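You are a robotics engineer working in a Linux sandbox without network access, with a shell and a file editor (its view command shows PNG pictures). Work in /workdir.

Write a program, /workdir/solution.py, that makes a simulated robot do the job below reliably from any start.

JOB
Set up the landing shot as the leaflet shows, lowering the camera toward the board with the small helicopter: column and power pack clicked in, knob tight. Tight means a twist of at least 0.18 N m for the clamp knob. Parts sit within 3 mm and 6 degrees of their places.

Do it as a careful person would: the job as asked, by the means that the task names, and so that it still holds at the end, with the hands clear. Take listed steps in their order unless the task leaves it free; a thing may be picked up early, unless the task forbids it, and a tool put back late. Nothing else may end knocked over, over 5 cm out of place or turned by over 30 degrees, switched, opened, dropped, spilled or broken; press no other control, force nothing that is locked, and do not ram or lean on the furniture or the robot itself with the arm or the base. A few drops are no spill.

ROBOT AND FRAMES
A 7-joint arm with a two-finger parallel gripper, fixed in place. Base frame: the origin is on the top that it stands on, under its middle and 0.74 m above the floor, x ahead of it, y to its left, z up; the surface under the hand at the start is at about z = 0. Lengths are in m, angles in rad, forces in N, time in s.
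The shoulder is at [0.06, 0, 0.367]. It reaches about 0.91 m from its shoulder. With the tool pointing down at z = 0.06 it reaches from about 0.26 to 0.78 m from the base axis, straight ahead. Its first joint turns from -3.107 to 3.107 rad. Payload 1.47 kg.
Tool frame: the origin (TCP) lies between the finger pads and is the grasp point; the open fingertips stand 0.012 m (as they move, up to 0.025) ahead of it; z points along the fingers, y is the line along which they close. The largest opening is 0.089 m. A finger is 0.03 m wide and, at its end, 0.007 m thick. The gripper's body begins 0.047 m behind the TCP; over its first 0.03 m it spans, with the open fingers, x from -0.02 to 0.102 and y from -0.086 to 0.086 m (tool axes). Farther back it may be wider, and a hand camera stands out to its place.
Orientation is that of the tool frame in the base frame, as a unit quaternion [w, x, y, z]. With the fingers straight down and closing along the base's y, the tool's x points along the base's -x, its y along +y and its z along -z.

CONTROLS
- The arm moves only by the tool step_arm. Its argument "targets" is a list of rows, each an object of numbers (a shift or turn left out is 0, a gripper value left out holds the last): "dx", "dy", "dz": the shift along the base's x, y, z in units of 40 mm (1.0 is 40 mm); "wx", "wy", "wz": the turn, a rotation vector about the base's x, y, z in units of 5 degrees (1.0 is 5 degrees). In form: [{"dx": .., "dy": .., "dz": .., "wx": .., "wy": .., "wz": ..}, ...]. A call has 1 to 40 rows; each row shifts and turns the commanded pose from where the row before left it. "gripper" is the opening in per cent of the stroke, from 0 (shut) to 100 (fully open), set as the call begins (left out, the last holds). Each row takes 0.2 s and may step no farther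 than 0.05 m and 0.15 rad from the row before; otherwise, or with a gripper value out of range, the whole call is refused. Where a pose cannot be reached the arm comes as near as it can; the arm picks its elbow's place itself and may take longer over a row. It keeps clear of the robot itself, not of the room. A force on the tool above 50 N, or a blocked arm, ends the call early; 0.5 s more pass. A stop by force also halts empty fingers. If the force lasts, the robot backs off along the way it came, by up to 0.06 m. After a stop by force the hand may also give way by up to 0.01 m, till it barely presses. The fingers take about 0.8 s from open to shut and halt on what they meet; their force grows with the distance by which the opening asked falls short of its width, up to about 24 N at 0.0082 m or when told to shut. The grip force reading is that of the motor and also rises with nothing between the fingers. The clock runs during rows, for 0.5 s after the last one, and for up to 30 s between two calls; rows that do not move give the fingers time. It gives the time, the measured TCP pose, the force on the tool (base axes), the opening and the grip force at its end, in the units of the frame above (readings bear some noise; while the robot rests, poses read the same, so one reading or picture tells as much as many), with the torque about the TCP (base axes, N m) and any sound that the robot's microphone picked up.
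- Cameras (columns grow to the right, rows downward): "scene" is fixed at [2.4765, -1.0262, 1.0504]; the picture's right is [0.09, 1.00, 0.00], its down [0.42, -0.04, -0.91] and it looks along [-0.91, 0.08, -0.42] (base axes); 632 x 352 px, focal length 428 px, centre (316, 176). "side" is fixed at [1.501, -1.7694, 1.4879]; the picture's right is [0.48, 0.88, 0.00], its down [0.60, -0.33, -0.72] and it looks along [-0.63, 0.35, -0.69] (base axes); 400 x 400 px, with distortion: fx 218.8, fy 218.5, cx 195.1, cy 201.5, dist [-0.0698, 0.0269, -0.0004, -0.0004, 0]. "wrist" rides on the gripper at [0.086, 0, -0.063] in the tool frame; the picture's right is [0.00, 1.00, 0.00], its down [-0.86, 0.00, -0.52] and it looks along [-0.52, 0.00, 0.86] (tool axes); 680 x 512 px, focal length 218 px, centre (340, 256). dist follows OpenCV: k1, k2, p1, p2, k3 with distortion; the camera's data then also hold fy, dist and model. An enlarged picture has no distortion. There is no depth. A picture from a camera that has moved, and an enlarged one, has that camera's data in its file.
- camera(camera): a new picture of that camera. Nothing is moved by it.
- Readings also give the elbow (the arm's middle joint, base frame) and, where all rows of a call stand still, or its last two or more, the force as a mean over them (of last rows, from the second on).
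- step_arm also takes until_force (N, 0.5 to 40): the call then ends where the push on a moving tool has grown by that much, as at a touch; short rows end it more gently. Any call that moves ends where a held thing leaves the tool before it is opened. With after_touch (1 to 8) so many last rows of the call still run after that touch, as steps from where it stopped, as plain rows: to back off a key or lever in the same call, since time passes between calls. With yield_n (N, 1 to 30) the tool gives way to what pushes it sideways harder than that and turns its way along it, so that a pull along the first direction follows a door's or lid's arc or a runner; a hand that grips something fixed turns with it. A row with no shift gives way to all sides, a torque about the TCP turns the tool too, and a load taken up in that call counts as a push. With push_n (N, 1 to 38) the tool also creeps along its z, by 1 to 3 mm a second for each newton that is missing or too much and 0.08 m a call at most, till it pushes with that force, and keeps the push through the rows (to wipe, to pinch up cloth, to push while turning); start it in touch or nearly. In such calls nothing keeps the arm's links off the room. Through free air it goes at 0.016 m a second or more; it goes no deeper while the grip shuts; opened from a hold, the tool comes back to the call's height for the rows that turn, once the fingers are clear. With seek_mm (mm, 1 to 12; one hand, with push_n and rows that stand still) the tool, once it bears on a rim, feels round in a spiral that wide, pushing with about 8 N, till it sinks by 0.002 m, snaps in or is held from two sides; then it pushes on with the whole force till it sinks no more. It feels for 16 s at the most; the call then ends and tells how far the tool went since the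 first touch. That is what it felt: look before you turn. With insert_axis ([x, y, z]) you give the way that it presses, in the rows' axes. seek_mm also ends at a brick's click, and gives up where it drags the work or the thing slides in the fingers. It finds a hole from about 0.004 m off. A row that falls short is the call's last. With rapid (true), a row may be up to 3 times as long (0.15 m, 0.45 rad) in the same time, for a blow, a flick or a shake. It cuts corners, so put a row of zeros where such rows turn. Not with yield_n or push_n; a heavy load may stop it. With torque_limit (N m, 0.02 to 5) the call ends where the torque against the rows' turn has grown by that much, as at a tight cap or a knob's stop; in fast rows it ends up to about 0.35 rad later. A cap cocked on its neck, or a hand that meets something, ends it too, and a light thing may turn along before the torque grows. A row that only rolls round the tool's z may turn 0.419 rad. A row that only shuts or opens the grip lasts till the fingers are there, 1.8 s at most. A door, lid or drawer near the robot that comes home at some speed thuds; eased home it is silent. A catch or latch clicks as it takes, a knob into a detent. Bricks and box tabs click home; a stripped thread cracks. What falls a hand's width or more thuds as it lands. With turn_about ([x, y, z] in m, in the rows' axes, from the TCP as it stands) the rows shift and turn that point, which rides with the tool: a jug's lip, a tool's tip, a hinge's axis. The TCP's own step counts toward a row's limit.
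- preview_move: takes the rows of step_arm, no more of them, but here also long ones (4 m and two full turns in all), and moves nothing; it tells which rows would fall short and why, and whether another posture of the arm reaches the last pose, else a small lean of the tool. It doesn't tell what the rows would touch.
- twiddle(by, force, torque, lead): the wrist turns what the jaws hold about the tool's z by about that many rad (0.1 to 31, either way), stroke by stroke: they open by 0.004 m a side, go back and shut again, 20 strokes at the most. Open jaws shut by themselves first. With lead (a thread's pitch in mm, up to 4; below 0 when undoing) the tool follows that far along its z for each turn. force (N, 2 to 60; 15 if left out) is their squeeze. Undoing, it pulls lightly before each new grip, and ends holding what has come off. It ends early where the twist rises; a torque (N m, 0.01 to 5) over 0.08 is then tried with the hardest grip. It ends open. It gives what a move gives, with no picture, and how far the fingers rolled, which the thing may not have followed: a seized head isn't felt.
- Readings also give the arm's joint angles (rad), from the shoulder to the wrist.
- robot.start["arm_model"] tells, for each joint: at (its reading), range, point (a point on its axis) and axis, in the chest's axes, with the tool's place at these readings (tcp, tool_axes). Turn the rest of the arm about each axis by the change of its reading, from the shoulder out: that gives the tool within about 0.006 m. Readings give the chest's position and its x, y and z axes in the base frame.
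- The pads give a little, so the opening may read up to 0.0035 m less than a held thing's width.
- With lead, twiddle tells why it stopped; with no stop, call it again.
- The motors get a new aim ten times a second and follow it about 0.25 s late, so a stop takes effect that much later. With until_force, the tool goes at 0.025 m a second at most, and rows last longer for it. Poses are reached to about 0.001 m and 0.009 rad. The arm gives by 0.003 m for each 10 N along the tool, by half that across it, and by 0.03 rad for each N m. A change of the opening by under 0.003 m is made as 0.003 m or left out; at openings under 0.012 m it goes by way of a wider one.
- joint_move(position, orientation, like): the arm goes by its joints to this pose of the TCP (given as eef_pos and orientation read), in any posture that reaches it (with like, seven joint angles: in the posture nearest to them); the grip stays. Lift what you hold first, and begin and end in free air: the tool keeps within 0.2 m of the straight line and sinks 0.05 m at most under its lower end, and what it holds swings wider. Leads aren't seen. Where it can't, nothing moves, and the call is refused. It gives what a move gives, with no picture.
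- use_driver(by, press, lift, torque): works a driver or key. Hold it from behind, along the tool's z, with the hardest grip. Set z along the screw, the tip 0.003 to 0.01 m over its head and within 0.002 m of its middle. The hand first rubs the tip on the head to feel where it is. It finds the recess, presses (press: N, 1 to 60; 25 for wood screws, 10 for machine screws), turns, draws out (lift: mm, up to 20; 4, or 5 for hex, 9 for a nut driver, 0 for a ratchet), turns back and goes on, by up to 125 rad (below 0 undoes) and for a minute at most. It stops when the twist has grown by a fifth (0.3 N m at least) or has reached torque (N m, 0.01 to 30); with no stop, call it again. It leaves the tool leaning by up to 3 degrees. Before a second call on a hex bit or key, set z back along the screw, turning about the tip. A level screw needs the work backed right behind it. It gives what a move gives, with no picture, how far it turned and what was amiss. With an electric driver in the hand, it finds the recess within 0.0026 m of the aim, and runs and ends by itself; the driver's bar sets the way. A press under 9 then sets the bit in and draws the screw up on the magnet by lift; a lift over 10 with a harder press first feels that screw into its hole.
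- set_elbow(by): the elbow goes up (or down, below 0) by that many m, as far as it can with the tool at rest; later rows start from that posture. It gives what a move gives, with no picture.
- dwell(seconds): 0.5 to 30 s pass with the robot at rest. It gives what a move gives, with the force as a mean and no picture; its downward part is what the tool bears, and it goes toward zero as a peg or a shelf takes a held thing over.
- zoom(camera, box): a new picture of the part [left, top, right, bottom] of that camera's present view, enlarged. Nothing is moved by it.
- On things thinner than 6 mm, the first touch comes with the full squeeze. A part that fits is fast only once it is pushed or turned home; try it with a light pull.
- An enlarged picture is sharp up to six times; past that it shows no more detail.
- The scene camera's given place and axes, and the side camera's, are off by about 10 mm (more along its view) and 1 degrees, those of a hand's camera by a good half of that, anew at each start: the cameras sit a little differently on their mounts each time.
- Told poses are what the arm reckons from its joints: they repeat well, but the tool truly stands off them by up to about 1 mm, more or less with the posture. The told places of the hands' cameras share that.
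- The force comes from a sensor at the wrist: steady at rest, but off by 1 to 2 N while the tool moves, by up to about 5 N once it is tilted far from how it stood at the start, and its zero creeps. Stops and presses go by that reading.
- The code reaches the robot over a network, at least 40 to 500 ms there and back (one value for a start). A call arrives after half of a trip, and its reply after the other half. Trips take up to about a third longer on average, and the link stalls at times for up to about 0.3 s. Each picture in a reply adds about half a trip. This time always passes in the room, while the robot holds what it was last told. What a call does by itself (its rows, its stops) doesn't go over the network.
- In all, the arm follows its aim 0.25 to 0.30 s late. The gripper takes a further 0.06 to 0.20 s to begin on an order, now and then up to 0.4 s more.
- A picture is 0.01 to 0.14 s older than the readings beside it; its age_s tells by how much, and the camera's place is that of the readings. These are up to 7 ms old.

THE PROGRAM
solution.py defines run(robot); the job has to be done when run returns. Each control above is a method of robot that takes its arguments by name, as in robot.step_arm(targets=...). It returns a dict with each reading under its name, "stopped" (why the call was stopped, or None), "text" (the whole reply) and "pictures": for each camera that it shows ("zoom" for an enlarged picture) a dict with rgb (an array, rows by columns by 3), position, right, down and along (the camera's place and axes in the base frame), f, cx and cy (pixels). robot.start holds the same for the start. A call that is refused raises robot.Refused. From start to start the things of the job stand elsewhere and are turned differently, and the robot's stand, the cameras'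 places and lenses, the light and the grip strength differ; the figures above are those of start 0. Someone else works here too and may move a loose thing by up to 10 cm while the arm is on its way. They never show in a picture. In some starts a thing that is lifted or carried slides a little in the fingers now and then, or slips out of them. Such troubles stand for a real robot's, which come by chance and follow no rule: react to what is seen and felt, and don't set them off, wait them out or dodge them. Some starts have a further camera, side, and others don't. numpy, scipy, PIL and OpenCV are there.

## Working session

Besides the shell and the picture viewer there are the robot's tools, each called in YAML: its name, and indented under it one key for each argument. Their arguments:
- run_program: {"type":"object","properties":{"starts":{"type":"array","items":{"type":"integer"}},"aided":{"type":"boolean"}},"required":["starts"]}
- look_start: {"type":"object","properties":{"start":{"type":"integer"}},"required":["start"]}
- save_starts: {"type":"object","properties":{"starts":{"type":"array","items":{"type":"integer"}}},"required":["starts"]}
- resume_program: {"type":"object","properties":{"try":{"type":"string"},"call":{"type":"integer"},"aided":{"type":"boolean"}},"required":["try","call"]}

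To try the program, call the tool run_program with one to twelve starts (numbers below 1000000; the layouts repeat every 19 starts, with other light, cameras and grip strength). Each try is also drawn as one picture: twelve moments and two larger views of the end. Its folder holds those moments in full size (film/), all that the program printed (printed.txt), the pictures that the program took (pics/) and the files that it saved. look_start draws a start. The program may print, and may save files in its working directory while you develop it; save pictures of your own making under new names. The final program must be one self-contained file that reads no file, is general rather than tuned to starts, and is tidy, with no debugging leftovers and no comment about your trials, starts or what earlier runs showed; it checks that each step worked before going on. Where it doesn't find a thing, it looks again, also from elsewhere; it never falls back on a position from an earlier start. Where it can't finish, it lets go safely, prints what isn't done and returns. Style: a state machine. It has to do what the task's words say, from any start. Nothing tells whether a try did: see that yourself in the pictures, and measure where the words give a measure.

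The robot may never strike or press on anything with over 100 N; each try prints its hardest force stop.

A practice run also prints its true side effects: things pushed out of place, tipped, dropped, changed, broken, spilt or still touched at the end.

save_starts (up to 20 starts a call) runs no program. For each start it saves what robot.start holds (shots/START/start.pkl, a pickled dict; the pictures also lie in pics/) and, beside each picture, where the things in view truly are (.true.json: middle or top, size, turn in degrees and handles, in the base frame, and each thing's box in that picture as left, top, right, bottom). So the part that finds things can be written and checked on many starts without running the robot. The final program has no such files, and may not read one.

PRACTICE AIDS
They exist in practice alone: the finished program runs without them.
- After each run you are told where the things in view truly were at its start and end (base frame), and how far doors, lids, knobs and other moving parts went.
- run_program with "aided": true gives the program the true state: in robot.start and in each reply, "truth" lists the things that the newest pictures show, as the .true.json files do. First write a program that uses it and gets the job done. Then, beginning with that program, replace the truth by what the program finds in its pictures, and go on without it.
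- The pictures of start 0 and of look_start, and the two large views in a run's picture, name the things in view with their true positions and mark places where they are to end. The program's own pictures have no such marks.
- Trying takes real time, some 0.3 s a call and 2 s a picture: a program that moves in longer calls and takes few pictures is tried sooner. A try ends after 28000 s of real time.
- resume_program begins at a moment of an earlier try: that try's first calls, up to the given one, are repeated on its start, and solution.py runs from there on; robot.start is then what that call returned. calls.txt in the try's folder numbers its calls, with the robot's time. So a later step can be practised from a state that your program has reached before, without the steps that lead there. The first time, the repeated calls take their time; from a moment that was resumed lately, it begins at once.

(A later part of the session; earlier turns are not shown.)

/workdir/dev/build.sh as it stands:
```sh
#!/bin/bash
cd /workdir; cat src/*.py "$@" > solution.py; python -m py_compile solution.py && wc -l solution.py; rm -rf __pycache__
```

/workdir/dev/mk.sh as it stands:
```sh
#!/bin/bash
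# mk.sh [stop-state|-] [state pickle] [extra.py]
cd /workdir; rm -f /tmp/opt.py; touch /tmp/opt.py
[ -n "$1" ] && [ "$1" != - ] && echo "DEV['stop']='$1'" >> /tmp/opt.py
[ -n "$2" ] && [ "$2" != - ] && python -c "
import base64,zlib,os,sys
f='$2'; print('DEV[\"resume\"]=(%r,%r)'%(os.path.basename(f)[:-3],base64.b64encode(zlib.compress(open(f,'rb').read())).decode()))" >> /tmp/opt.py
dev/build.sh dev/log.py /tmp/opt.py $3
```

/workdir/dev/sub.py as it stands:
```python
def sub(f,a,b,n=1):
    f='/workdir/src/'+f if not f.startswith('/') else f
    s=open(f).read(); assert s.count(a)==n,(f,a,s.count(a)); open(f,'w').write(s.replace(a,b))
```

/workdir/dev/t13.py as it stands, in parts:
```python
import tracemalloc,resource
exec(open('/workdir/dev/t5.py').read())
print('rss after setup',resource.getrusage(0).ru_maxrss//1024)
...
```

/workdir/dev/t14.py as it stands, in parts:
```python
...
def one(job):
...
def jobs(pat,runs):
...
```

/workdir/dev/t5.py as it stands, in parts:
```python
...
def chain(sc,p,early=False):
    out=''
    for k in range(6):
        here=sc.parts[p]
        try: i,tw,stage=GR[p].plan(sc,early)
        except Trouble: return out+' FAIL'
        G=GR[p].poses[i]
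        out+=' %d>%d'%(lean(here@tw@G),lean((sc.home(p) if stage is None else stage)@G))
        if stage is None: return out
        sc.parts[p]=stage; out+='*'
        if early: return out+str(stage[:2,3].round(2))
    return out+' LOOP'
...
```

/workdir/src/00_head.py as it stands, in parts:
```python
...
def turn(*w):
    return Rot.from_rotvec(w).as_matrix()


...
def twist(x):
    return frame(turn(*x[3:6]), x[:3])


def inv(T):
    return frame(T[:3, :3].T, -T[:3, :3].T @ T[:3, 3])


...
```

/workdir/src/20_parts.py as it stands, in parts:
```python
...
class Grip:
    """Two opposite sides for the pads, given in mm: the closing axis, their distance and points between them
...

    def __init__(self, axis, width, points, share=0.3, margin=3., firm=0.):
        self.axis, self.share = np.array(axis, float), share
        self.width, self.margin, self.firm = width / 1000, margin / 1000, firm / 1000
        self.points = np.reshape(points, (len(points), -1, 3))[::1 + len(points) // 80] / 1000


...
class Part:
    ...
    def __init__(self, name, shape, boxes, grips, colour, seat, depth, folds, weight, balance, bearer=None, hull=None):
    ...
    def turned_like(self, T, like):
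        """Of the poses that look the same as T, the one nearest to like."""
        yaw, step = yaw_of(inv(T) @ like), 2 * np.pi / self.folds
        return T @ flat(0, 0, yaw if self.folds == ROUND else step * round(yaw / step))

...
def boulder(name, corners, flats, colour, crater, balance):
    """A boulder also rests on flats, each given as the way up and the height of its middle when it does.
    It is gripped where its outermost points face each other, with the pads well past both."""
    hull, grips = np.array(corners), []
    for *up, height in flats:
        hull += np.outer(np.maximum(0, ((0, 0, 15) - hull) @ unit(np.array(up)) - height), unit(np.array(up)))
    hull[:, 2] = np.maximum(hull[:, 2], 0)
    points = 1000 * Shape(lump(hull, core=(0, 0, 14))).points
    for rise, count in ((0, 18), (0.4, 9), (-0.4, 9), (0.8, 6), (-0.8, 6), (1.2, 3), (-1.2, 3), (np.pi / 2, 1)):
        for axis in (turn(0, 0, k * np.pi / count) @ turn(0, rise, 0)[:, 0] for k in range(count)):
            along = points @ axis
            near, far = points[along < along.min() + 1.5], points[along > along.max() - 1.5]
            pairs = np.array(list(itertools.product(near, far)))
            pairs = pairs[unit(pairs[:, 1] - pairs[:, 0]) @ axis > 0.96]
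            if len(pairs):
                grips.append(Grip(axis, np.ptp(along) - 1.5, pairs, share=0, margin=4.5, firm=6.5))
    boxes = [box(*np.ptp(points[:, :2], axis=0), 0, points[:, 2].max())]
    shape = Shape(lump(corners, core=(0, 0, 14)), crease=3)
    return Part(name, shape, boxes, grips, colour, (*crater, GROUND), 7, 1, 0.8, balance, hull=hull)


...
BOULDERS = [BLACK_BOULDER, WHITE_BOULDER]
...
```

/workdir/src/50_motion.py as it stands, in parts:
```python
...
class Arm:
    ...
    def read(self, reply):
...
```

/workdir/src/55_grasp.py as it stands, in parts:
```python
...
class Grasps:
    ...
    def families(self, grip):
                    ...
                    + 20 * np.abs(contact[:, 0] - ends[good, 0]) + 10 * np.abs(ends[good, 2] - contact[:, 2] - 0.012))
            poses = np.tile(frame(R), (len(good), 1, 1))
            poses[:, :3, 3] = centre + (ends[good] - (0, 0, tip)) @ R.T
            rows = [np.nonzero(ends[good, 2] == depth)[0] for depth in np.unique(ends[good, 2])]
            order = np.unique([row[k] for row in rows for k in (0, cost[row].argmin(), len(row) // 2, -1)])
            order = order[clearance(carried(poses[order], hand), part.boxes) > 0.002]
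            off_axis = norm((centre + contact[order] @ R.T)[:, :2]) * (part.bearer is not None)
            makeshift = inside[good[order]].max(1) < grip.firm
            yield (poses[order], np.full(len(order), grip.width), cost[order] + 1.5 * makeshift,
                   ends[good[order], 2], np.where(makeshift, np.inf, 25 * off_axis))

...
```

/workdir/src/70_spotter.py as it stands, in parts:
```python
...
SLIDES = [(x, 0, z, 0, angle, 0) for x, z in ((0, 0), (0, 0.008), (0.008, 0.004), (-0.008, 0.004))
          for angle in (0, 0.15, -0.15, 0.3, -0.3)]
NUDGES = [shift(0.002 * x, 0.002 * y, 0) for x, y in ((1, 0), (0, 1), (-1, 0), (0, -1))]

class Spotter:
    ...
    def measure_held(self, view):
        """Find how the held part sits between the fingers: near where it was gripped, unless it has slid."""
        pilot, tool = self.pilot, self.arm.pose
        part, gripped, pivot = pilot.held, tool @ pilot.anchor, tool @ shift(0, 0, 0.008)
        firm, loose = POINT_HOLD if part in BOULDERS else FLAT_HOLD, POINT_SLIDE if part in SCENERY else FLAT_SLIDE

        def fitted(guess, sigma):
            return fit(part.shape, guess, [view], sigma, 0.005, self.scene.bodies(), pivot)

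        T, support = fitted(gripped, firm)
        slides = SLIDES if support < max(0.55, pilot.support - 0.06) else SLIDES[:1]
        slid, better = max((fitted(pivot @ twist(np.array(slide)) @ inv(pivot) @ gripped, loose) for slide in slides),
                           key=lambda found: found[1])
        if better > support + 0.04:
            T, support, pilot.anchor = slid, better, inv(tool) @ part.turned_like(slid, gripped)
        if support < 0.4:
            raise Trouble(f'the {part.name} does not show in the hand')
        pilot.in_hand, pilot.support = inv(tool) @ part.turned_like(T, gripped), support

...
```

```bash
cd /workdir; cat > /tmp/e.py <<'E'
exec(open('/workdir/dev/sub.py').read())
sub('20_parts.py','''    def __init__(self, axis, width, points, share=0.3, margin=3., firm=0.):
        self.axis, self.share = np.array(axis, float), share
''','''    def __init__(self, axis, width, points, share=0.3, margin=3., firm=0., cost=0.):
        self.axis, self.share, self.cost = np.array(axis, float), share, cost
''')
sub('20_parts.py','''                grips.append(Grip(axis, np.ptp(along) - 1.5, pairs, share=0, margin=4.5, firm=6.5))
''','''                width = np.ptp(along) - 1.5
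                grips.append(Grip(axis, width, pairs, share=0, margin=4.5, firm=6.5, cost=0.12 * max(0, width - 38)))
''')
sub('20_parts.py','''    It is gripped where its outermost points face each other, with the pads well past both."""''',
'''    It is gripped where its outermost points face each other, with the pads well past both, and rather not
    across its length, where it tends to turn."""''')
sub('55_grasp.py',"cost[order] + 1.5 * makeshift","cost[order] + grip.cost + 1.5 * makeshift")
sub('/workdir/dev/t5.py',"        if stage is None: return out\n","        if p in BOULDERS: out+='w%d'%(1000*GR[p].widths[i])\n        if stage is None: return out\n")
E
python /tmp/e.py; (python dev/t5.py 0 1 2 3 4 5 6 7 8 9 > /tmp/t5a.txt 2>&1 & python dev/t5.py 10 11 12 13 14 15 16 17 18 > /tmp/t5b.txt 2>&1; wait); cat /tmp/t5a.txt /tmp/t5b.txt
```

```text
 0 bla 15>15w31| whi 30>30w43| hel 0>0| col 49>45| bra 15>15| kno 0>0| lam 0>0| cam 15>15| pow 0>90| 34
 1 bla 0>0w31| whi 0>0w34| hel 0>0| col 34>60| bra 0>0| kno 0>0| lam 15>15| cam 0>0| pow 0>90| 22
 2 bla 15>15w34| whi 15>15w34| hel 0>0| col 49>45| bra 30>30| kno 0>0| lam 0>0| cam 0>0| pow 0>0* 0>90| 30
 3 bla 15>15w35| whi 15>15w43| hel 15>15| col 11>11* 49>45| bra 0>0| kno 0>0| lam 0>0| cam 0>0| pow 0>90| 22
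 4 bla 15>15w32| whi 15>15w34| hel 0>0| EARLY pow 30>30*[0.46 0.07]| col 49>45| bra 0>0| kno 0>0| lam 0>0| cam 0>0| pow 0>90| 23
 5 bla 15>15w34| whi 15>15w33* 0>0w34| hel 30>30| col 19>75| bra 45>45* 0>0| kno 0>0| lam 45>45| cam 0>0| pow 0>90| 31
 6 bla 15>15w31| whi 30>30w34* 0>0w34| hel 15>15| col 4>4* 49>45| bra 0>0| kno 0>0| lam 15>15| cam 30>30| pow 0>90| 23
 7 bla 15>15w32| whi 15>15w41| hel 0>0| col 4>4* 49>45| bra 30>30| kno 0>0| lam 0>0| cam 15>15| pow 15>15* 0>90| 24
 8 bla 15>15w31| whi 15>15w34| hel 0>0| col 34>60| bra 15>15| kno 0>0| lam 0>0| cam 30>30| pow 0>90| 20
 9 bla 0>0w35| whi 0>0w34| hel 15>15| col 49>45| bra 0>0| kno 0>0| lam 15>15| cam 15>15| pow 0>90| 24
10 bla 15>15w31| whi 15>15w34| hel 15>15| col 34>60| bra 0>0| kno 15>15* 0>0| lam 30>30| cam 45>45| pow 0>90| 34
11 bla 0>0w35| whi 15>15w34| hel 0>0| col 49>45| bra 0>0| kno 0>0| lam 0>0| cam 15>15| pow 0>0* 0>90| 30
12 bla 0>0w35| whi 15>15w34| hel 0>0| col 49>45| bra 0>0| lam 15>15| cam 15>15| 15
13 bla 15>15w31| whi 15>15w33* 0>0w34| hel 15>15| col 49>45| bra 15>15| kno 0>0| lam 0>0| cam 0>0| pow 15>15* 0>90| 26
14 bla 15>15w32| whi 15>15w34| hel 0>0| col 49>45| bra 0>0| kno 0>0| lam 15>15| cam 0>0| pow 0>90| 21
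15 bla 0>0w35| whi 30>30w43| hel 15>15| col 49>45| bra 15>15| kno 0>0| lam 0>0| cam 0>0| pow 30>30* 0>90| 24
16 bla 0>0w37| whi 15>15w43| hel 30>30| col 45>45| bra 0>0| kno 0>0| lam 15>15| cam 0>0| pow 30>43* 17>0| 26
17 bla 15>15w34| whi 15>15w34| hel 15>15| col 49>45| bra 30>30| kno 0>0| lam 0>0| cam 15>15| pow 0>90| 22
18 bla 15>15w32| whi 30>30w34* 0>0w34| hel 30>30| col 11>11* 49>45| bra 0>0| kno 0>0* 0>0| lam 0>0| cam 30>30| pow 0>0* 0>90| 30
```

```bash
cd /workdir; for s in 116 118; do grep -B14 -A9 "TROUBLE" runs/035_start$s/trace.txt | grep -v swing | cut -c1-190; echo; done
```

```text
== approach_bracket t 397.6 call 186 cpu 93
   #187 step_arm 1 [0 0 0] {'gripper': 85.586} -> [ 524.  -268.2  159.5] F [0.2 1.6 2.2] T [-370.   40.   40.] w 75.6 
  locate v062_approach_bracket bracket 0.96 err [-2.1  0.6 -0.3] 0.2
== pick_bracket t 420.0 call 191 cpu 94
   #192 step_arm 2 [  0.7  -0.9 -28.1]  -> [ 760.2 -301.1   79.5] F [0.4 0.8 0.5] T [ -50.   90. -100.] w 75.6 
  locate v063_pick_bracket bracket 0.97 err [-1.8 -0.2  0.2] 0.1
   #195 step_arm 1 [ 0.1 -0.4  0.3]  -> [ 760.  -300.9   79.2] F [0. 1. 0.] T [ -80.   20. -120.] w 75.6 
   #196 step_arm 11 [ 27.2   4.7 -47.6] {'until_force': 5} -> [ 787.3 -295.9   31.4] F [-0.1  1.1  0.2] T [-100.   10. -120.] w 75.6 
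   #197 step_arm 1 [0 0 0] {'gripper': 0.0} -> [ 787.4 -296.2   31.9] F [0.2 0.8 0.4] T [ -30.   20. -160.] w 53.6 
   #198 step_arm 8 [ 0.   0.  87.3]  -> [ 787.5 -296.1  119.1] F [ 0.3  1.  -1.4] T [-120.   80. -110.] w 52.8 
== carry_bracket t 435.3 call 198 cpu 95
  held v064_carry_bracket sup 0.27 0.34 21 change [0. 0. 0.] [0. 0. 0.] err [10.3 -0.1 21.3] 
  TROUBLE the bracket does not show in the hand
== recover_bracket t 435.3 call 199 cpu 96
   #200 step_arm 3 [0 0 0]  -> [ 787.7 -296.3  119.2] F [ 0.2  1.  -1.1] T [-120.  100. -110.] w 52.8 
   #201 step_arm 1 [ 0.  0. 12.]  -> [ 788.  -296.7  131.4] F [ 0.   0.9 -1.2] T [-120.   60. -110.] w 52.8 
== carry_bracket t 440.6 call 201 cpu 96
  held v065_carry_bracket sup 0.37 0.74 21 change [-30.2   1.3 -45.9] [-6.9 33.8  5.9] err [-1.8 -0.2 -0.9] 
== set_down_bracket t 450.9 call 205 cpu 98

  seat v073_check_bracket sup 0.56 change [-0.2 -0.8 -0.1] 0.0
  placed bracket 0.74 off [-0.1  0.3  1. ] [ 3.1  0.2 -0.1] err [0.2 0.  1.9] -0.1 tilt 3
== choose_bracket t 430.8 call 218 cpu 96
== approach_knob t 430.8 call 218 cpu 117
   #219 step_arm 1 [0 0 0] {'gripper': 60.811} -> [472.6 188.7 222. ] F [-0.2 -0.8  0.5] T [ 60. -30. -10.] w 55.1 
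  locate v075_approach_knob knob 1.06 err [-0.4  0.7  0. ] 124.9
== pick_knob t 456.0 call 222 cpu 117
   #223 step_arm 2 [  2.1   0.1 -20.2]  -> [649.5 138.5  86.8] F [-0.3 -0.9  0.2] T [130. -50.   0.] w 55.1 
  locate v076_pick_knob knob 1.03 err [0.4 0.2 0.1] 126.5
   #226 step_arm 1 [ 0.8 -0.4  0.1]  -> [650.1 138.5  87. ] F [-0.1 -0.9  0.4] T [130. -20.   0.] w 55.1 
   #227 step_arm 12 [  0.1  -0.1 -55. ] {'until_force': 5} -> [650.1 138.3  31.8] F [-0.3 -1.   0.5] T [150. -50.  10.] w 55.1 
   #228 step_arm 1 [0 0 0] {'gripper': 0.0} -> [650.3 138.   32.1] F [-0.2 -0.9  0.5] T [130. -30.   0.] w 0.0 
   #229 step_arm 1 [0 0 0] {'gripper': 45.045} -> [650.3 138.   32. ] F [-0.2 -0.9  0.5] T [130. -30.   0.] w 40.1 
  TROUBLE the fingers missed the knob
== recover_knob t 466.6 call 229 cpu 117
   #230 step_arm 3 [0 0 0]  -> [650.3 138.   32. ] F [-0.1 -0.9  0.5] T [140. -20.   0.] w 40.1 
   #231 step_arm 7 [-0.   0.1 55. ] {'until_force': 15} -> [650.1 137.8  87.4] F [ 0.1 -1.1  0.3] T [160.  20.   0.] w 40.1 
   #232 step_arm 2 [ 0.   0.  22.2]  -> [649.6 137.7 108.9] F [ 0.1 -0.8  0.4] T [120.  10.   0.] w 40.1 
== survey_knob t 472.3 call 232 cpu 117
== choose_knob t 472.3 call 232 cpu 117
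```

```bash
cd /workdir; cat > /tmp/e.py <<'E'
exec(open('/workdir/dev/sub.py').read())
sub('70_spotter.py','''        slides = SLIDES if support < max(0.55, pilot.support - 0.06) else SLIDES[:1]
        slid, better = max((fitted(pivot @ twist(np.array(slide)) @ inv(pivot) @ gripped, loose) for slide in slides),
                           key=lambda found: found[1])
        if better > support + 0.04:
            T, support, pilot.anchor = slid, better, inv(tool) @ part.turned_like(slid, gripped)
        if support < 0.4:
''','''        for slides in (SLIDES if support < max(0.55, pilot.support - 0.06) else SLIDES[:1], SWINGS):
            guesses = [pivot @ twist(np.array(slide)) @ inv(pivot) @ gripped for slide in slides]
            slid, better = max((fitted(guess, loose) for guess in guesses), key=lambda found: found[1])
            if better > support + (0.12 if slides is SWINGS else 0.04):
                T, support, pilot.anchor = slid, better, inv(tool) @ part.turned_like(slid, gripped)
            if support > 0.5:
                break
        if support < 0.4:
''')
sub('70_spotter.py','''NUDGES = ''','''SWINGS = [(0, 0, z, 0, way * angle, 0) for z in (0, 0.008) for way in (1, -1) for angle in np.arange(0.45, 1.6, 0.15)]
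NUDGES = ''')
E
python /tmp/e.py; cat > /tmp/c.py <<'E'
exec(open('/workdir/dev/t14.py').read())
for j in jobs('bracket',['035_start116']): print(one(j))
E
python /tmp/c.py | sed 's/np.float64//g' | cut -c1-600; grep -h "  held" runs/03[0125]*/trace.txt | awk '{split($2,a,"_"); print a[length(a)], $5}' | sort -k1,1 -k2,2n | awk '{n[$1]++; if(n[$1]<=6) v[$1]=v[$1]" "$2} END{for(k in v) print k":"v[k]}'
```

```text
[('035_start116', 'v064_carry_bracket', 0.48645163012365356, 52.8, (58.38536278305275), (0.9158370764528883), 0), ('035_start116', 'v065_carry_bracket', 0.7397536477151164, 52.8, (58.47150513010412), (0.29315059774662444), 0), ('035_start116', 'v066_set_down_bracket', 0.7726794272721984, 52.8, (57.63862286057549), (0.8146198884110731), 0)]
[('035_start116', 'v073_carry_bracket', 0.7442961932073, 18.0, (57.365710493816266), (0.3460380880360816), 0), ('035_start116', 'v074_align_bracket', 0.7770340668118522, 18.0, (58.69932060475744), (0.40834502671285755), (0.16088982404545504)), ('035_start116', 'v075_align_bracket', 0.7648745556907038, 18.0, (58.44125591136986), (0.6535129853287126), (0.18434543592442765))]
helicopter: 0.35 0.56 0.56 0.57 0.58 0.58
column: 0.59 0.62 0.62 0.62 0.64 0.65
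camera: 0.6 0.6 0.6 0.6 0.6 0.61
black-boulder: 0.7 0.7 0.71 0.74 0.75 0.75
white-boulder: 0.53 0.54 0.56 0.56 0.56 0.56
knob: 0.8 0.8 0.8 0.81 0.81 0.81
lamp: 0.58 0.58 0.58 0.59 0.6 0.6
bracket: 0.34 0.51 0.68 0.71 0.72 0.72
power-pack: 0.72 0.78 0.79 0.83 0.84 0.84
```

```bash
cd /workdir; dev/mk.sh
```

```text
2090 solution.py
```

run_program:
  starts: [109,115,119,120,121,122,123,124,125,126,127,128]
  aided: true

```text
start 109: the program ran to its end; ended at 774 s after 392 calls; force stops 0; side effects: none; picture: runs/036_start109/film.png
truly, at the start (base frame, m): black boulder middle [0.241, 0.182, 0.015], turned 38.0 degrees; white boulder middle [0.169, 0.117, 0.015], turned 81.0 degrees; small helicopter middle [0.198, 0.31, 0.035], turned -42.0 degrees; camera bracket middle [0.557, 0.086, 0.009], turned 76.0 degrees; ring lamp middle [0.725, 0.279, 0.017], turned -54.0 degrees; descent camera middle [0.765, 0.071, 0.038], turned -111.0 degrees; column middle [0.302, 0.004, 0.015], turned -100.0 degrees; clamp knob middle [0.652, 0.202, 0.009], turned -153.0 degrees; power pack middle [0.417, 0.072, 0.01], turned 112.0 degrees
truly, at the end (base frame, m): black boulder middle [0.383, 0.2, 0.033], turned 0.0 degrees; white boulder middle [0.558, 0.254, 0.033], turned 1.0 degrees; small helicopter middle [0.471, 0.215, 0.053], turned 0.0 degrees; camera bracket middle [0.47, 0.261, 0.167], turned 0.0 degrees; ring lamp middle [0.47, 0.216, 0.171], turned -50.0 degrees; descent camera middle [0.47, 0.216, 0.194], turned -179.0 degrees; column middle [0.47, 0.32, 0.104], turned 180.0 degrees; clamp knob middle [0.47, 0.32, 0.185], turned -149.0 degrees; power pack middle [0.47, 0.216, 0.235], turned -180.0 degrees; camera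 rig leaflet middle [0.542, 0.46, 0.133], turned 0.0 degrees
pick: the arm was stopped: stopped in row 8: the held thing left the tool; the commanded pose is now the measured one
pick: the arm was stopped: stopped in row 8: the held thing left the tool; the commanded pose is now the measured one
The landing shot is set up.
end t 771.8 calls 388 cpu 106 troubles 2

start 115: the program ran to its end; ended at 725 s after 371 calls; force stops 0; side effects: none; picture: runs/036_start115/film.png
truly, at the start (base frame, m): black boulder middle [0.238, 0.651, 0.015], turned -82.0 degrees; white boulder middle [0.068, 0.678, 0.015], turned -50.0 degrees; small helicopter middle [0.314, 0.625, 0.035], turned 100.0 degrees; camera bracket middle [0.365, 0.145, 0.009], turned -6.0 degrees; ring lamp middle [0.271, 0.205, 0.017], turned -102.0 degrees; descent camera middle [0.089, 0.302, 0.038], turned -51.0 degrees; column middle [0.098, 0.536, 0.015], turned 54.0 degrees; power pack middle [0.477, 0.21, 0.01], turned -63.0 degrees; camera rig leaflet middle [0.542, 0.511, 0.133], turned -97.0 degrees
truly, at the end (base frame, m): black boulder middle [0.25, 0.517, 0.033], turned -91.0 degrees; white boulder middle [0.304, 0.342, 0.033], turned -90.0 degrees; small helicopter middle [0.265, 0.43, 0.053], turned 90.0 degrees; camera bracket middle [0.311, 0.43, 0.167], turned -90.0 degrees; ring lamp middle [0.265, 0.431, 0.171], turned -69.0 degrees; descent camera middle [0.265, 0.431, 0.194], turned -92.0 degrees; column middle [0.37, 0.43, 0.104], turned -90.0 degrees; clamp knob middle [0.37, 0.43, 0.185], turned 72.0 degrees; power pack middle [0.265, 0.431, 0.235], turned 88.0 degrees; camera rig leaflet middle [0.542, 0.511, 0.133], turned -97.0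 degrees
pick: the arm was stopped: stopped in row 5: the held thing left the tool; the commanded pose is now the measured one
The landing shot is set up.
end t 722.0 calls 369 cpu 94 troubles 1

start 119: the program ran to its end; ended at 902 s after 470 calls; force stops 0; side effects: none; picture: runs/036_start119/film.png
truly, at the start (base frame, m): black boulder middle [0.199, -0.258, 0.015], turned 13.0 degrees; white boulder middle [0.157, -0.139, 0.015], turned -7.0 degrees; small helicopter middle [0.289, -0.09, 0.035], turned -47.0 degrees; camera bracket middle [0.808, -0.287, 0.009], turned -3.0 degrees; ring lamp middle [0.763, -0.43, 0.017], turned -48.0 degrees; descent camera middle [0.551, -0.448, 0.038], turned 154.0 degrees; column middle [0.373, 0.128, 0.015], turned -164.0 degrees; clamp knob middle [0.543, -0.36, 0.009], turned -23.0 degrees; power pack middle [0.35, -0.381, 0.01], turned -82.0 degrees; camera rig leaflet middle [0.66, -0.004, 0.133], turned -45.0 degrees
truly, at the end (base frame, m): black boulder middle [0.376, -0.165, 0.033], turned -45.0 degrees; white boulder middle [0.54, -0.249, 0.033], turned -45.0 degrees; small helicopter middle [0.449, -0.216, 0.053], turned -45.0 degrees; camera bracket middle [0.482, -0.183, 0.167], turned -45.0 degrees; ring lamp middle [0.449, -0.216, 0.171], turned -168.0 degrees; descent camera middle [0.448, -0.217, 0.194], turned 137.0 degrees; column middle [0.523, -0.141, 0.104], turned 135.0 degrees; clamp knob middle [0.523, -0.141, 0.185], turned -22.0 degrees; power pack middle [0.448, -0.217, 0.235], turned 137.0 degrees; camera rig leaflet middle [0.66, -0.004, 0.133], turned -45.0 degrees
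set_down: the bracket does not show in the hand
carry: the arm was stopped: the held thing left the tool; the commanded pose is now the measured one
The landing shot is set up.
end t 900.5 calls 464 cpu 157 troubles 2

start 120: the program ran to its end; ended at 828 s after 389 calls; force stops 1, the hardest at 50 N; side effects: none; picture: runs/036_start120/film.png
truly, at the start (base frame, m): black boulder middle [0.379, -0.031, 0.015], turned 27.0 degrees; small helicopter middle [0.19, 0.195, 0.035], turned -26.0 degrees; camera bracket middle [0.762, 0.076, 0.009], turned -175.0 degrees; ring lamp middle [0.755, 0.203, 0.017], turned -157.0 degrees; descent camera middle [0.873, 0.205, 0.038], turned -85.0 degrees; column middle [0.456, 0.062, 0.015], turned 4.0 degrees; clamp knob middle [0.645, 0.001, 0.009], turned -96.0 degrees; power pack middle [0.64, 0.307, 0.01], turned -74.0 degrees; camera rig leaflet middle [0.47, 0.464, 0.133], turned 0.0 degrees
truly, at the end (base frame, m): black boulder middle [0.384, 0.15, 0.033], turned 0.0 degrees; small helicopter middle [0.47, 0.165, 0.053], turned 0.0 degrees; camera bracket middle [0.47, 0.211, 0.167], turned 0.0 degrees; ring lamp middle [0.47, 0.165, 0.171], turned -143.0 degrees; descent camera middle [0.471, 0.164, 0.194], turned -180.0 degrees; column middle [0.47, 0.27, 0.104], turned 180.0 degrees; clamp knob middle [0.47, 0.27, 0.185], turned -75.0 degrees; power pack middle [0.471, 0.164, 0.235], turned -179.0 degrees; camera rig leaflet middle [0.47, 0.464, 0.133], turned 0.0 degrees
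The landing shot is set up.
end t 824.6 calls 386 cpu 109 troubles 0

start 121: the program ran to its end; ended at 822 s after 397 calls; force stops 0; side effects: none; picture: runs/036_start121/film.png
truly, at the start (base frame, m): black boulder middle [0.254, 0.114, 0.015], turned 44.0 degrees; white boulder middle [0.105, 0.245, 0.015], turned 46.0 degrees; small helicopter middle [0.135, 0.408, 0.035], turned 104.0 degrees; camera bracket middle [0.7, 0.375, 0.009], turned -103.0 degrees; ring lamp middle [0.641, 0.173, 0.017], turned -87.0 degrees; descent camera middle [0.772, 0.276, 0.038], turned 111.0 degrees; column middle [0.328, 0.422, 0.015], turned 9.0 degrees; clamp knob middle [0.553, 0.147, 0.009], turned 93.0 degrees; power pack middle [0.785, 0.043, 0.01], turned -94.0 degrees
truly, at the end (base frame, m): black boulder middle [0.382, 0.249, 0.033], turned 1.0 degrees; white boulder middle [0.559, 0.305, 0.033], turned 0.0 degrees; small helicopter middle [0.47, 0.265, 0.053], turned 0.0 degrees; camera bracket middle [0.47, 0.311, 0.167], turned 0.0 degrees; ring lamp middle [0.47, 0.264, 0.171], turned -84.0 degrees; descent camera middle [0.47, 0.264, 0.194], turned 2.0 degrees; column middle [0.47, 0.37, 0.104], turned 180.0 degrees; clamp knob middle [0.47, 0.37, 0.185], turned 107.0 degrees; power pack middle [0.47, 0.264, 0.235], turned -178.0 degrees; camera rig leaflet middle [0.47, 0.564, 0.133], turned 0.0 degrees
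carry: the arm was stopped: the held thing left the tool; the commanded pose is now the measured one
The landing shot is set up.
end t 818.9 calls 395 cpu 115 troubles 1

start 122: the program ran to its end; ended at 787 s after 337 calls; force stops 0; side effects: none; picture: runs/036_start122/film.png
truly, at the start (base frame, m): black boulder middle [0.272, 0.155, 0.015], turned -3.0 degrees; white boulder middle [0.263, 0.004, 0.015], turned 47.0 degrees; small helicopter middle [0.335, 0.331, 0.035], turned -64.0 degrees; camera bracket middle [0.829, 0.256, 0.009], turned 74.0 degrees; ring lamp middle [0.731, 0.091, 0.017], turned 44.0 degrees; descent camera middle [0.846, 0.08, 0.038], turned 76.0 degrees; column middle [0.414, 0.075, 0.015], turned -178.0 degrees; clamp knob middle [0.632, 0.038, 0.009], turned -179.0 degrees; power pack middle [0.72, 0.213, 0.01], turned 89.0 degrees
truly, at the end (base frame, m): black boulder middle [0.434, 0.2, 0.033], turned 0.0 degrees; white boulder middle [0.607, 0.255, 0.033], turned 0.0 degrees; small helicopter middle [0.52, 0.215, 0.053], turned 0.0 degrees; camera bracket middle [0.52, 0.261, 0.167], turned 0.0 degrees; ring lamp middle [0.521, 0.216, 0.171], turned 60.0 degrees; descent camera middle [0.521, 0.215, 0.194], turned 3.0 degrees; column middle [0.52, 0.32, 0.104], turned 180.0 degrees; clamp knob middle [0.52, 0.32, 0.185], turned -161.0 degrees; power pack middle [0.521, 0.215, 0.235], turned -177.0 degrees; camera rig leaflet middle [0.52, 0.513, 0.133], turned 0.0 degrees
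The landing shot is set up.
end t 781.9 calls 335 cpu 85 troubles 0

start 123: the program ran to its end; ended at 663 s after 338 calls; force stops 0; side effects: none; picture: runs/036_start123/film.png
truly, at the start (base frame, m): black boulder middle [0.59, 0.28, 0.015], turned -108.0 degrees; white boulder middle [0.47, 0.399, 0.015], turned -62.0 degrees; small helicopter middle [0.731, 0.237, 0.035], turned 136.0 degrees; camera bracket middle [0.464, -0.29, 0.009], turned 62.0 degrees; ring lamp middle [0.31, -0.133, 0.017], turned -25.0 degrees; descent camera middle [0.309, 0.094, 0.038], turned 105.0 degrees; column middle [0.414, 0.359, 0.015], turned 141.0 degrees; clamp knob middle [0.217, -0.063, 0.009], turned 110.0 degrees; power pack middle [0.261, 0.038, 0.01], turned 66.0 degrees
truly, at the end (base frame, m): black boulder middle [0.543, 0.189, 0.033], turned -135.0 degrees; white boulder middle [0.458, 0.026, 0.033], turned -136.0 degrees; small helicopter middle [0.492, 0.116, 0.053], turned 45.0 degrees; camera bracket middle [0.525, 0.084, 0.167], turned -135.0 degrees; ring lamp middle [0.493, 0.118, 0.171], turned 14.0 degrees; descent camera middle [0.493, 0.118, 0.194], turned 46.0 degrees; column middle [0.566, 0.042, 0.104], turned -135.0 degrees; clamp knob middle [0.566, 0.042, 0.185], turned -37.0 degrees; power pack middle [0.493, 0.118, 0.236], turned 45.0 degrees; camera rig leaflet middle [0.678, -0.094, 0.133], turned -131.0 degrees
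The landing shot is set up.
end t 661.9 calls 335 cpu 92 troubles 0

start 124: the program ran to its end; ended at 833 s after 405 calls; force stops 0; side effects: none; picture: runs/036_start124/film.png
truly, at the start (base frame, m): black boulder middle [0.239, 0.193, 0.015], turned 4.0 degrees; white boulder middle [0.272, -0.018, 0.015], turned 76.0 degrees; small helicopter middle [0.163, 0.318, 0.035], turned -178.0 degrees; camera bracket middle [0.713, 0.017, 0.009], turned -14.0 degrees; ring lamp middle [0.786, 0.343, 0.017], turned -138.0 degrees; descent camera middle [0.894, -0.014, 0.038], turned -120.0 degrees; column middle [0.308, 0.245, 0.015], turned -94.0 degrees; clamp knob middle [0.768, 0.155, 0.009], turned -5.0 degrees; power pack middle [0.493, -0.044, 0.01], turned -18.0 degrees; camera rig leaflet middle [0.503, 0.464, 0.133], turned 2.0 degrees
truly, at the end (base frame, m): black boulder middle [0.434, 0.15, 0.033], turned 0.0 degrees; white boulder middle [0.607, 0.205, 0.033], turned 0.0 degrees; small helicopter middle [0.52, 0.165, 0.053], turned 180.0 degrees; camera bracket middle [0.52, 0.211, 0.167], turned 0.0 degrees; ring lamp middle [0.52, 0.164, 0.171], turned -27.0 degrees; descent camera middle [0.52, 0.164, 0.194], turned -180.0 degrees; column middle [0.52, 0.27, 0.104], turned 180.0 degrees; clamp knob middle [0.52, 0.27, 0.185], turned 98.0 degrees; power pack middle [0.52, 0.164, 0.235], turned 180.0 degrees; camera rig leaflet middle [0.503, 0.464, 0.133], turned 2.0 degrees
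pick: the arm was stopped: stopped in row 6: the held thing left the tool; the commanded pose is now the measured one
The landing shot is set up.
end t 829.4 calls 401 cpu 112 troubles 1

start 125: the program ran to its end; ended at 870 s after 376 calls; force stops 0; side effects: none; picture: runs/036_start125/film.png
truly, at the start (base frame, m): black boulder middle [0.616, -0.358, 0.015], turned 174.0 degrees; white boulder middle [0.733, -0.293, 0.015], turned 169.0 degrees; small helicopter middle [0.55, -0.454, 0.035], turned 67.0 degrees; camera bracket middle [0.236, -0.164, 0.009], turned -127.0 degrees; ring lamp middle [0.407, 0.01, 0.017], turned 83.0 degrees; descent camera middle [0.306, -0.081, 0.038], turned -45.0 degrees; column middle [0.62, -0.207, 0.015], turned 100.0 degrees; clamp knob middle [0.196, -0.232, 0.009], turned -145.0 degrees; power pack middle [0.461, -0.124, 0.01], turned 112.0 degrees
truly, at the end (base frame, m): black boulder middle [0.544, -0.331, 0.033], turned 135.0 degrees; white boulder middle [0.38, -0.246, 0.033], turned 135.0 degrees; small helicopter middle [0.47, -0.28, 0.053], turned -45.0 degrees; camera bracket middle [0.438, -0.312, 0.167], turned 135.0 degrees; ring lamp middle [0.471, -0.28, 0.171], turned 40.0 degrees; descent camera middle [0.472, -0.28, 0.194], turned -43.0 degrees; column middle [0.396, -0.354, 0.104], turned 135.0 degrees; clamp knob middle [0.396, -0.354, 0.185], turned -9.0 degrees; power pack middle [0.472, -0.28, 0.235], turned -44.0 degrees
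pick: the fingers missed the camera
The landing shot is set up.
end t 863.6 calls 374 cpu 129 troubles 1

start 126: the program ran to its end; ended at 828 s after 393 calls; force stops 0; side effects: none; picture: runs/036_start126/film.png
truly, at the start (base frame, m): black boulder middle [0.659, 0.075, 0.015], turned -167.0 degrees; white boulder middle [0.779, -0.038, 0.015], turned -122.0 degrees; small helicopter middle [0.645, -0.022, 0.035], turned -175.0 degrees; camera bracket middle [0.243, -0.22, 0.009], turned -88.0 degrees; ring lamp middle [0.206, -0.085, 0.017], turned -27.0 degrees; descent camera middle [0.323, -0.114, 0.038], turned -52.0 degrees; column middle [0.754, -0.289, 0.015], turned 103.0 degrees; clamp knob middle [0.215, 0.052, 0.009], turned 7.0 degrees; camera rig leaflet middle [0.462, -0.382, 0.133], turned -178.0 degrees
truly, at the end (base frame, m): black boulder middle [0.568, -0.1, 0.033], turned 180.0 degrees; white boulder middle [0.393, -0.155, 0.033], turned 180.0 degrees; small helicopter middle [0.48, -0.115, 0.053], turned 180.0 degrees; camera bracket middle [0.481, -0.161, 0.167], turned 180.0 degrees; ring lamp middle [0.481, -0.115, 0.171], turned 105.0 degrees; descent camera middle [0.481, -0.115, 0.194], turned 1.0 degrees; column middle [0.48, -0.22, 0.104], turned 0.0 degrees; clamp knob middle [0.48, -0.22, 0.185], turned 120.0 degrees; power pack middle [0.481, -0.115, 0.235], turned 1.0 degrees; camera rig leaflet middle [0.462, -0.382, 0.133], turned -178.0 degrees
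The landing shot is set up.
end t 824.0 calls 389 cpu 92 troubles 0

start 127: the program ran to its end; ended at 795 s after 408 calls; force stops 0; side effects: none; picture: runs/036_start127/film.png
truly, at the start (base frame, m): black boulder middle [0.161, 0.252, 0.015], turned 38.0 degrees; white boulder middle [0.07, 0.237, 0.015], turned 86.0 degrees; small helicopter middle [0.323, 0.1, 0.035], turned -91.0 degrees; camera bracket middle [0.786, 0.172, 0.009], turned 41.0 degrees; ring lamp middle [0.481, 0.07, 0.017], turned 107.0 degrees; descent camera middle [0.6, 0.209, 0.038], turned 49.0 degrees; column middle [0.107, 0.336, 0.015], turned -17.0 degrees; clamp knob middle [0.49, 0.004, 0.009], turned 95.0 degrees; power pack middle [0.621, 0.484, 0.01], turned -113.0 degrees; camera rig leaflet middle [0.289, 0.525, 0.133], turned -3.0 degrees
truly, at the end (base frame, m): black boulder middle [0.283, 0.25, 0.033], turned 0.0 degrees; white boulder middle [0.458, 0.305, 0.033], turned 0.0 degrees; small helicopter middle [0.371, 0.265, 0.053], turned -180.0 degrees; camera bracket middle [0.37, 0.311, 0.167], turned 0.0 degrees; ring lamp middle [0.37, 0.265, 0.171], turned 141.0 degrees; descent camera middle [0.37, 0.264, 0.194], turned 2.0 degrees; column middle [0.37, 0.37, 0.104], turned 0.0 degrees; clamp knob middle [0.37, 0.37, 0.185], turned 158.0 degrees; power pack middle [0.37, 0.264, 0.235], turned -177.0 degrees
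The landing shot is set up.
end t 793.1 calls 407 cpu 124 troubles 0

start 128: the program ran to its end; ended at 663 s after 349 calls; force stops 1, the hardest at 50 N; side effects: none; picture: runs/036_start128/film.png
truly, at the start (base frame, m): black boulder middle [0.241, 0.182, 0.015], turned 38.0 degrees; small helicopter middle [0.198, 0.31, 0.035], turned -42.0 degrees; camera bracket middle [0.557, 0.086, 0.009], turned 76.0 degrees; ring lamp middle [0.725, 0.279, 0.017], turned -54.0 degrees; descent camera middle [0.765, 0.071, 0.038], turned -111.0 degrees; column middle [0.302, 0.004, 0.015], turned -100.0 degrees; clamp knob middle [0.652, 0.202, 0.009], turned -153.0 degrees; power pack middle [0.417, 0.072, 0.01], turned 112.0 degrees
truly, at the end (base frame, m): black boulder middle [0.383, 0.2, 0.033], turned 0.0 degrees; white boulder middle [0.558, 0.256, 0.033], turned 0.0 degrees; small helicopter middle [0.471, 0.215, 0.053], turned 0.0 degrees; camera bracket middle [0.47, 0.261, 0.167], turned 0.0 degrees; ring lamp middle [0.47, 0.215, 0.171], turned -43.0 degrees; descent camera middle [0.471, 0.215, 0.194], turned -177.0 degrees; column middle [0.47, 0.32, 0.104], turned 180.0 degrees; clamp knob middle [0.47, 0.32, 0.185], turned -148.0 degrees; power pack middle [0.471, 0.215, 0.236], turned -178.0 degrees; camera rig leaflet middle [0.542, 0.46, 0.133], turned 0.0 degrees
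The landing shot is set up.
end t 661.9 calls 346 cpu 86 troubles 0
```

```bash
cd /workdir; grep "placed white" runs/036_start120/trace.txt | cut -c1-150; grep -B16 -A12 "TROUBLE" runs/036_start119/trace.txt | cut -c1-170 | head -48; echo; grep -B9 -A9 "TROUBLE" runs/036_start125/trace.txt | grep -v swing | cut -c1-170
```

```text
  placed white boulder 0.83 off [0.6 0.  0.5] [ 0.1  0.3 -0.3] err [ 0.7 -0.9  0.9] -0.4 tilt 0
  placed white boulder 0.8 off [0.7 0.4 0.4] [0.3 0.2 0.5] err [ 0.8 -0.6  0.8] 0.4 tilt 0
  locate v075_pick_bracket bracket 1.0 err [0.8 0.2 0.7] 0.2
   #227 step_arm 1 [-0.5 -0.3  0.3]  -> [ 781.7 -295.8   68.5] F [1.9 1.4 0.8] T [ -60.  260. -260.] w 76.0 
   #228 step_arm 11 [ 21.9 -32.1 -38.9] {'until_force': 5} -> [ 802.8 -327.8   29.9] F [1.9 1.2 0.7] T [ -50.  240. -240.] w 76.0 
   #229 step_arm 1 [0 0 0] {'gripper': 0.0} -> [ 802.9 -327.6   29.9] F [1.9 1.3 0.8] T [ -10.  220. -270.] w 53.6 
   #230 step_arm 8 [ 0.   0.  86.5]  -> [ 803.  -327.7  115.4] F [ 2.   1.4 -0.5] T [-120.  280. -280.] w 53.6 
== carry_bracket t 382.7 call 230 cpu 90
  held v076_carry_bracket sup 0.8 0.81 2 change [ 0.5  0.2 -0.2] [-0.5 -0.3 -0.2] err [1.1 0.5 1.7] 0.0
   #232 swing [ 802.5 -327.5  149.9] [-0.35, 1.14, -0.02, 1.02, -0.96, 0.5, 1.38] off 0.01
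   #233 swing [ 355.3 -687.5  157.5] [-1.0, 0.9, -0.17, 1.41, -0.65, 0.4, 0.13] off 0.01
   #234 swing [ 318.7 -504.5  140.2] [-0.69, 0.6, -0.28, 1.87, -0.55, 0.74, 0.17] off 0.01
   REFUSED it found no way there; nothing moved {'position': [-0.0038202040774855117, -0.3506571911420666, 0.15170243488866456], 'orientation': [-0.2579067554580231, 0.92
   #235 swing [  72.2 -442.8  126. ] [-1.11, 0.56, -0.36, 1.92, -0.06, 1.11, -1.12] off 0.0
   #236 swing [  -3.7 -351.   151.5] [-1.52, 0.53, -0.44, 1.98, 0.42, 1.46, -2.41] off 0.01
   #237 swing [ 215.7 -454.3  115.5] [-1.53, 0.69, 0.02, 1.79, 0.65, 1.23, -2.56] off 0.01
== set_down_bracket t 395.1 call 237 cpu 91
  held v077_set_down_bracket sup 0.28 0.36 53 change [0. 0. 0.] [0. 0. 0.] err [ -6.8 -11.2  22. ] 
  TROUBLE the bracket does not show in the hand
== recover_bracket t 395.1 call 238 cpu 92
   #239 step_arm 3 [0 0 0]  -> [ 217.5 -454.   116.2] F [ 2.9  0.3 -2.8] T [ 60. 130. 140.] w 51.8 
   #240 step_arm 2 [ 0.  0. 12.]  -> [ 217.  -453.7  127.8] F [ 2.5  0.4 -3.2] T [ 80.  60. 100.] w 51.8 
== carry_bracket t 399.7 call 240 cpu 92
  held v078_carry_bracket sup 0.64 0.67 21 change [ 17.2  12.2 -50.5] [ 21.9 -29.3   0.3] err [-0.9 -7.8 -2.9] 
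   #242 swing [ 228.4 -444.6  116.7] [-1.23, 0.4, -0.01, 2.18, 0.23, 0.61, -2.09] off 0.02
== set_down_bracket t 402.1 call 242 cpu 93
  held v079_set_down_bracket sup 0.63 0.67 2 change [ 0.6  0.5 -2.3] [ 1.3 -1.7 -0. ] err [-1.3 -8.3  0.2] 7.9
   #244 step_arm 3 [  0.3   0.2 -58. ]  -> [ 229.2 -444.5   59.2] F [ 0.8  0.2 -1.3] T [-20.  40. -10.] w 51.8 
   #245 step_arm 18 [  0.    0.  -35.1] {'until_force': 3} -> [ 229.4 -445.3   29.7] F [ 0.6 -0.4  0.3] T [ 50. 120.  30.] w 51.8 stopped in row 18: touch
  left 0.7
   #246 step_arm 1 [0 0 0] {'gripper': 84.797} -> [ 229.4 -445.2   29.6] F [ 0.5 -0.2  0.4] T [40. 90.  0.] w 75.6 
--
  locate v082_choose_bracket bracket 0.81 err [ 0.5 -1.7  0.3] -0.6
== approach_bracket t 419.2 call 254 cpu 106
   #255 step_arm 1 [0 0 0] {'gripper': 56.982} -> [ 149.8 -410.7  134.2] F [1.2 0.5 0.1] T [-60. 160. -30.] w 50.8 
   #256 swing [ 119.3 -435.6  107.8] [-1.43, 0.33, -0.01, 2.36, -0.0, 0.46, -1.28] off 0.01
  locate v084_approach_bracket bracket 0.99 err [-0.  -2.1  0.6] -0.5
== pick_bracket t 435.9 call 258 cpu 107
   #259 step_arm 2 [ -0.5  -0.5 -22.1]  -> [ 118.8 -435.6   85.7] F [0.3 0.1 0.9] T [ 10.  40. -10.] w 50.8 
  locate v085_pick_bracket bracket 1.0 err [ 0.  -1.4  0.8] -0.6
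   #262 step_arm 1 [0.1 0.8 0.2]  -> [ 119.1 -434.8   85.6] F [ 0.2 -0.2  0.6] T [ 40.  30. -10.] w 50.8 
   #263 step_arm 11 [ -0.    0.  -54.9] {'until_force': 5} -> [ 118.9 -434.7   30.7] F [0.1 0.  0.4] T [ 0. 20.  0.] w 50.8 
   #264 step_arm 1 [0 0 0] {'gripper': 0.0} -> [ 118.9 -434.6   30.8] F [ 0.1 -0.1  0.7] T [ 50.  60. -10.] w 28.8 
   #265 step_arm 8 [ 0.   0.  86.5]  -> [ 118.5 -434.1  117.3] F [ 0.2 -0.1 -0.9] T [ 40. 100. -10.] w 28.4 
== carry_bracket t 445.8 call 265 cpu 107
  held v086_carry_bracket sup 0.82 0.82 2 change [0.1 0.  0.2] [-0.1 -0.1 -0.5] err [-0.4 -1.4  1.5] -0.1
   #267 swing [ 325.9 -384.3  180.2] [-0.94, 0.21, -0.03, 2.24, 0.02, 0.68, 0.02] off 2.04
   #267 joint_move 0 [0 0 0]  -> [ 325.9 -384.3  180.2] F [5.7 2.6 1.3] T [-260.  590.   10.] w 0.0 heard: thud | stopped: the held thing left the tool; the commanded pos
  TROUBLE the arm was stopped: the held thing left the tool; the commanded pose is now the measured one
== recover_bracket t 448.8 call 267 cpu 108

  locate v085_approach_camera camera 0.78 err [ 1.3 -0.2  0. ] -179.8
== pick_camera t 645.2 call 254 cpu 93
   #255 step_arm 1 [-0.1 -1.6  0.5]  -> [321.  -66.7 122.2] F [-1.3 -0.6  0. ] T [  80. -190.   20.] w 65.5 
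  locate v086_pick_camera camera 0.78 err [1.4 0.1 0.4] -179.9
   #258 step_arm 1 [0.2 0.1 0.3]  -> [321.  -66.7 122.2] F [-1.1 -0.6  0.1] T [  80. -170.   20.] w 65.5 
   #259 step_arm 11 [ -9.9 -10.1 -53.1] {'until_force': 5} -> [311.2 -77.1  69.6] F [-1.1 -0.6  0.4] T [ 100. -170.   10.] w 65.5 
   #260 step_arm 1 [0 0 0] {'gripper': 0.0} -> [311.2 -77.2  69.8] F [-1.1 -0.6  0.4] T [ 110. -190.   10.] w 0.0 
   #261 step_arm 1 [0 0 0] {'gripper': 58.559} -> [311.2 -77.2  69.7] F [-1.1 -0.6  0.4] T [  80. -190.   20.] w 51.5 
  TROUBLE the fingers missed the camera
== recover_camera t 657.0 call 261 cpu 93
   #262 step_arm 3 [0 0 0]  -> [311.2 -77.2  69.7] F [-1.1 -0.6  0.4] T [ 100. -180.   20.] w 51.5 
   #263 step_arm 7 [10.  10.  53.1] {'until_force': 15} -> [321.6 -67.4 122.6] F [-1.1 -0.5 -0.1] T [  70. -160.   20.] w 51.5 
== survey_camera t 661.6 call 263 cpu 93
== choose_camera t 661.6 call 263 cpu 93
  locate v089_choose_camera camera 0.04 err [-74.5 -27.6   0.4] 137.8
```

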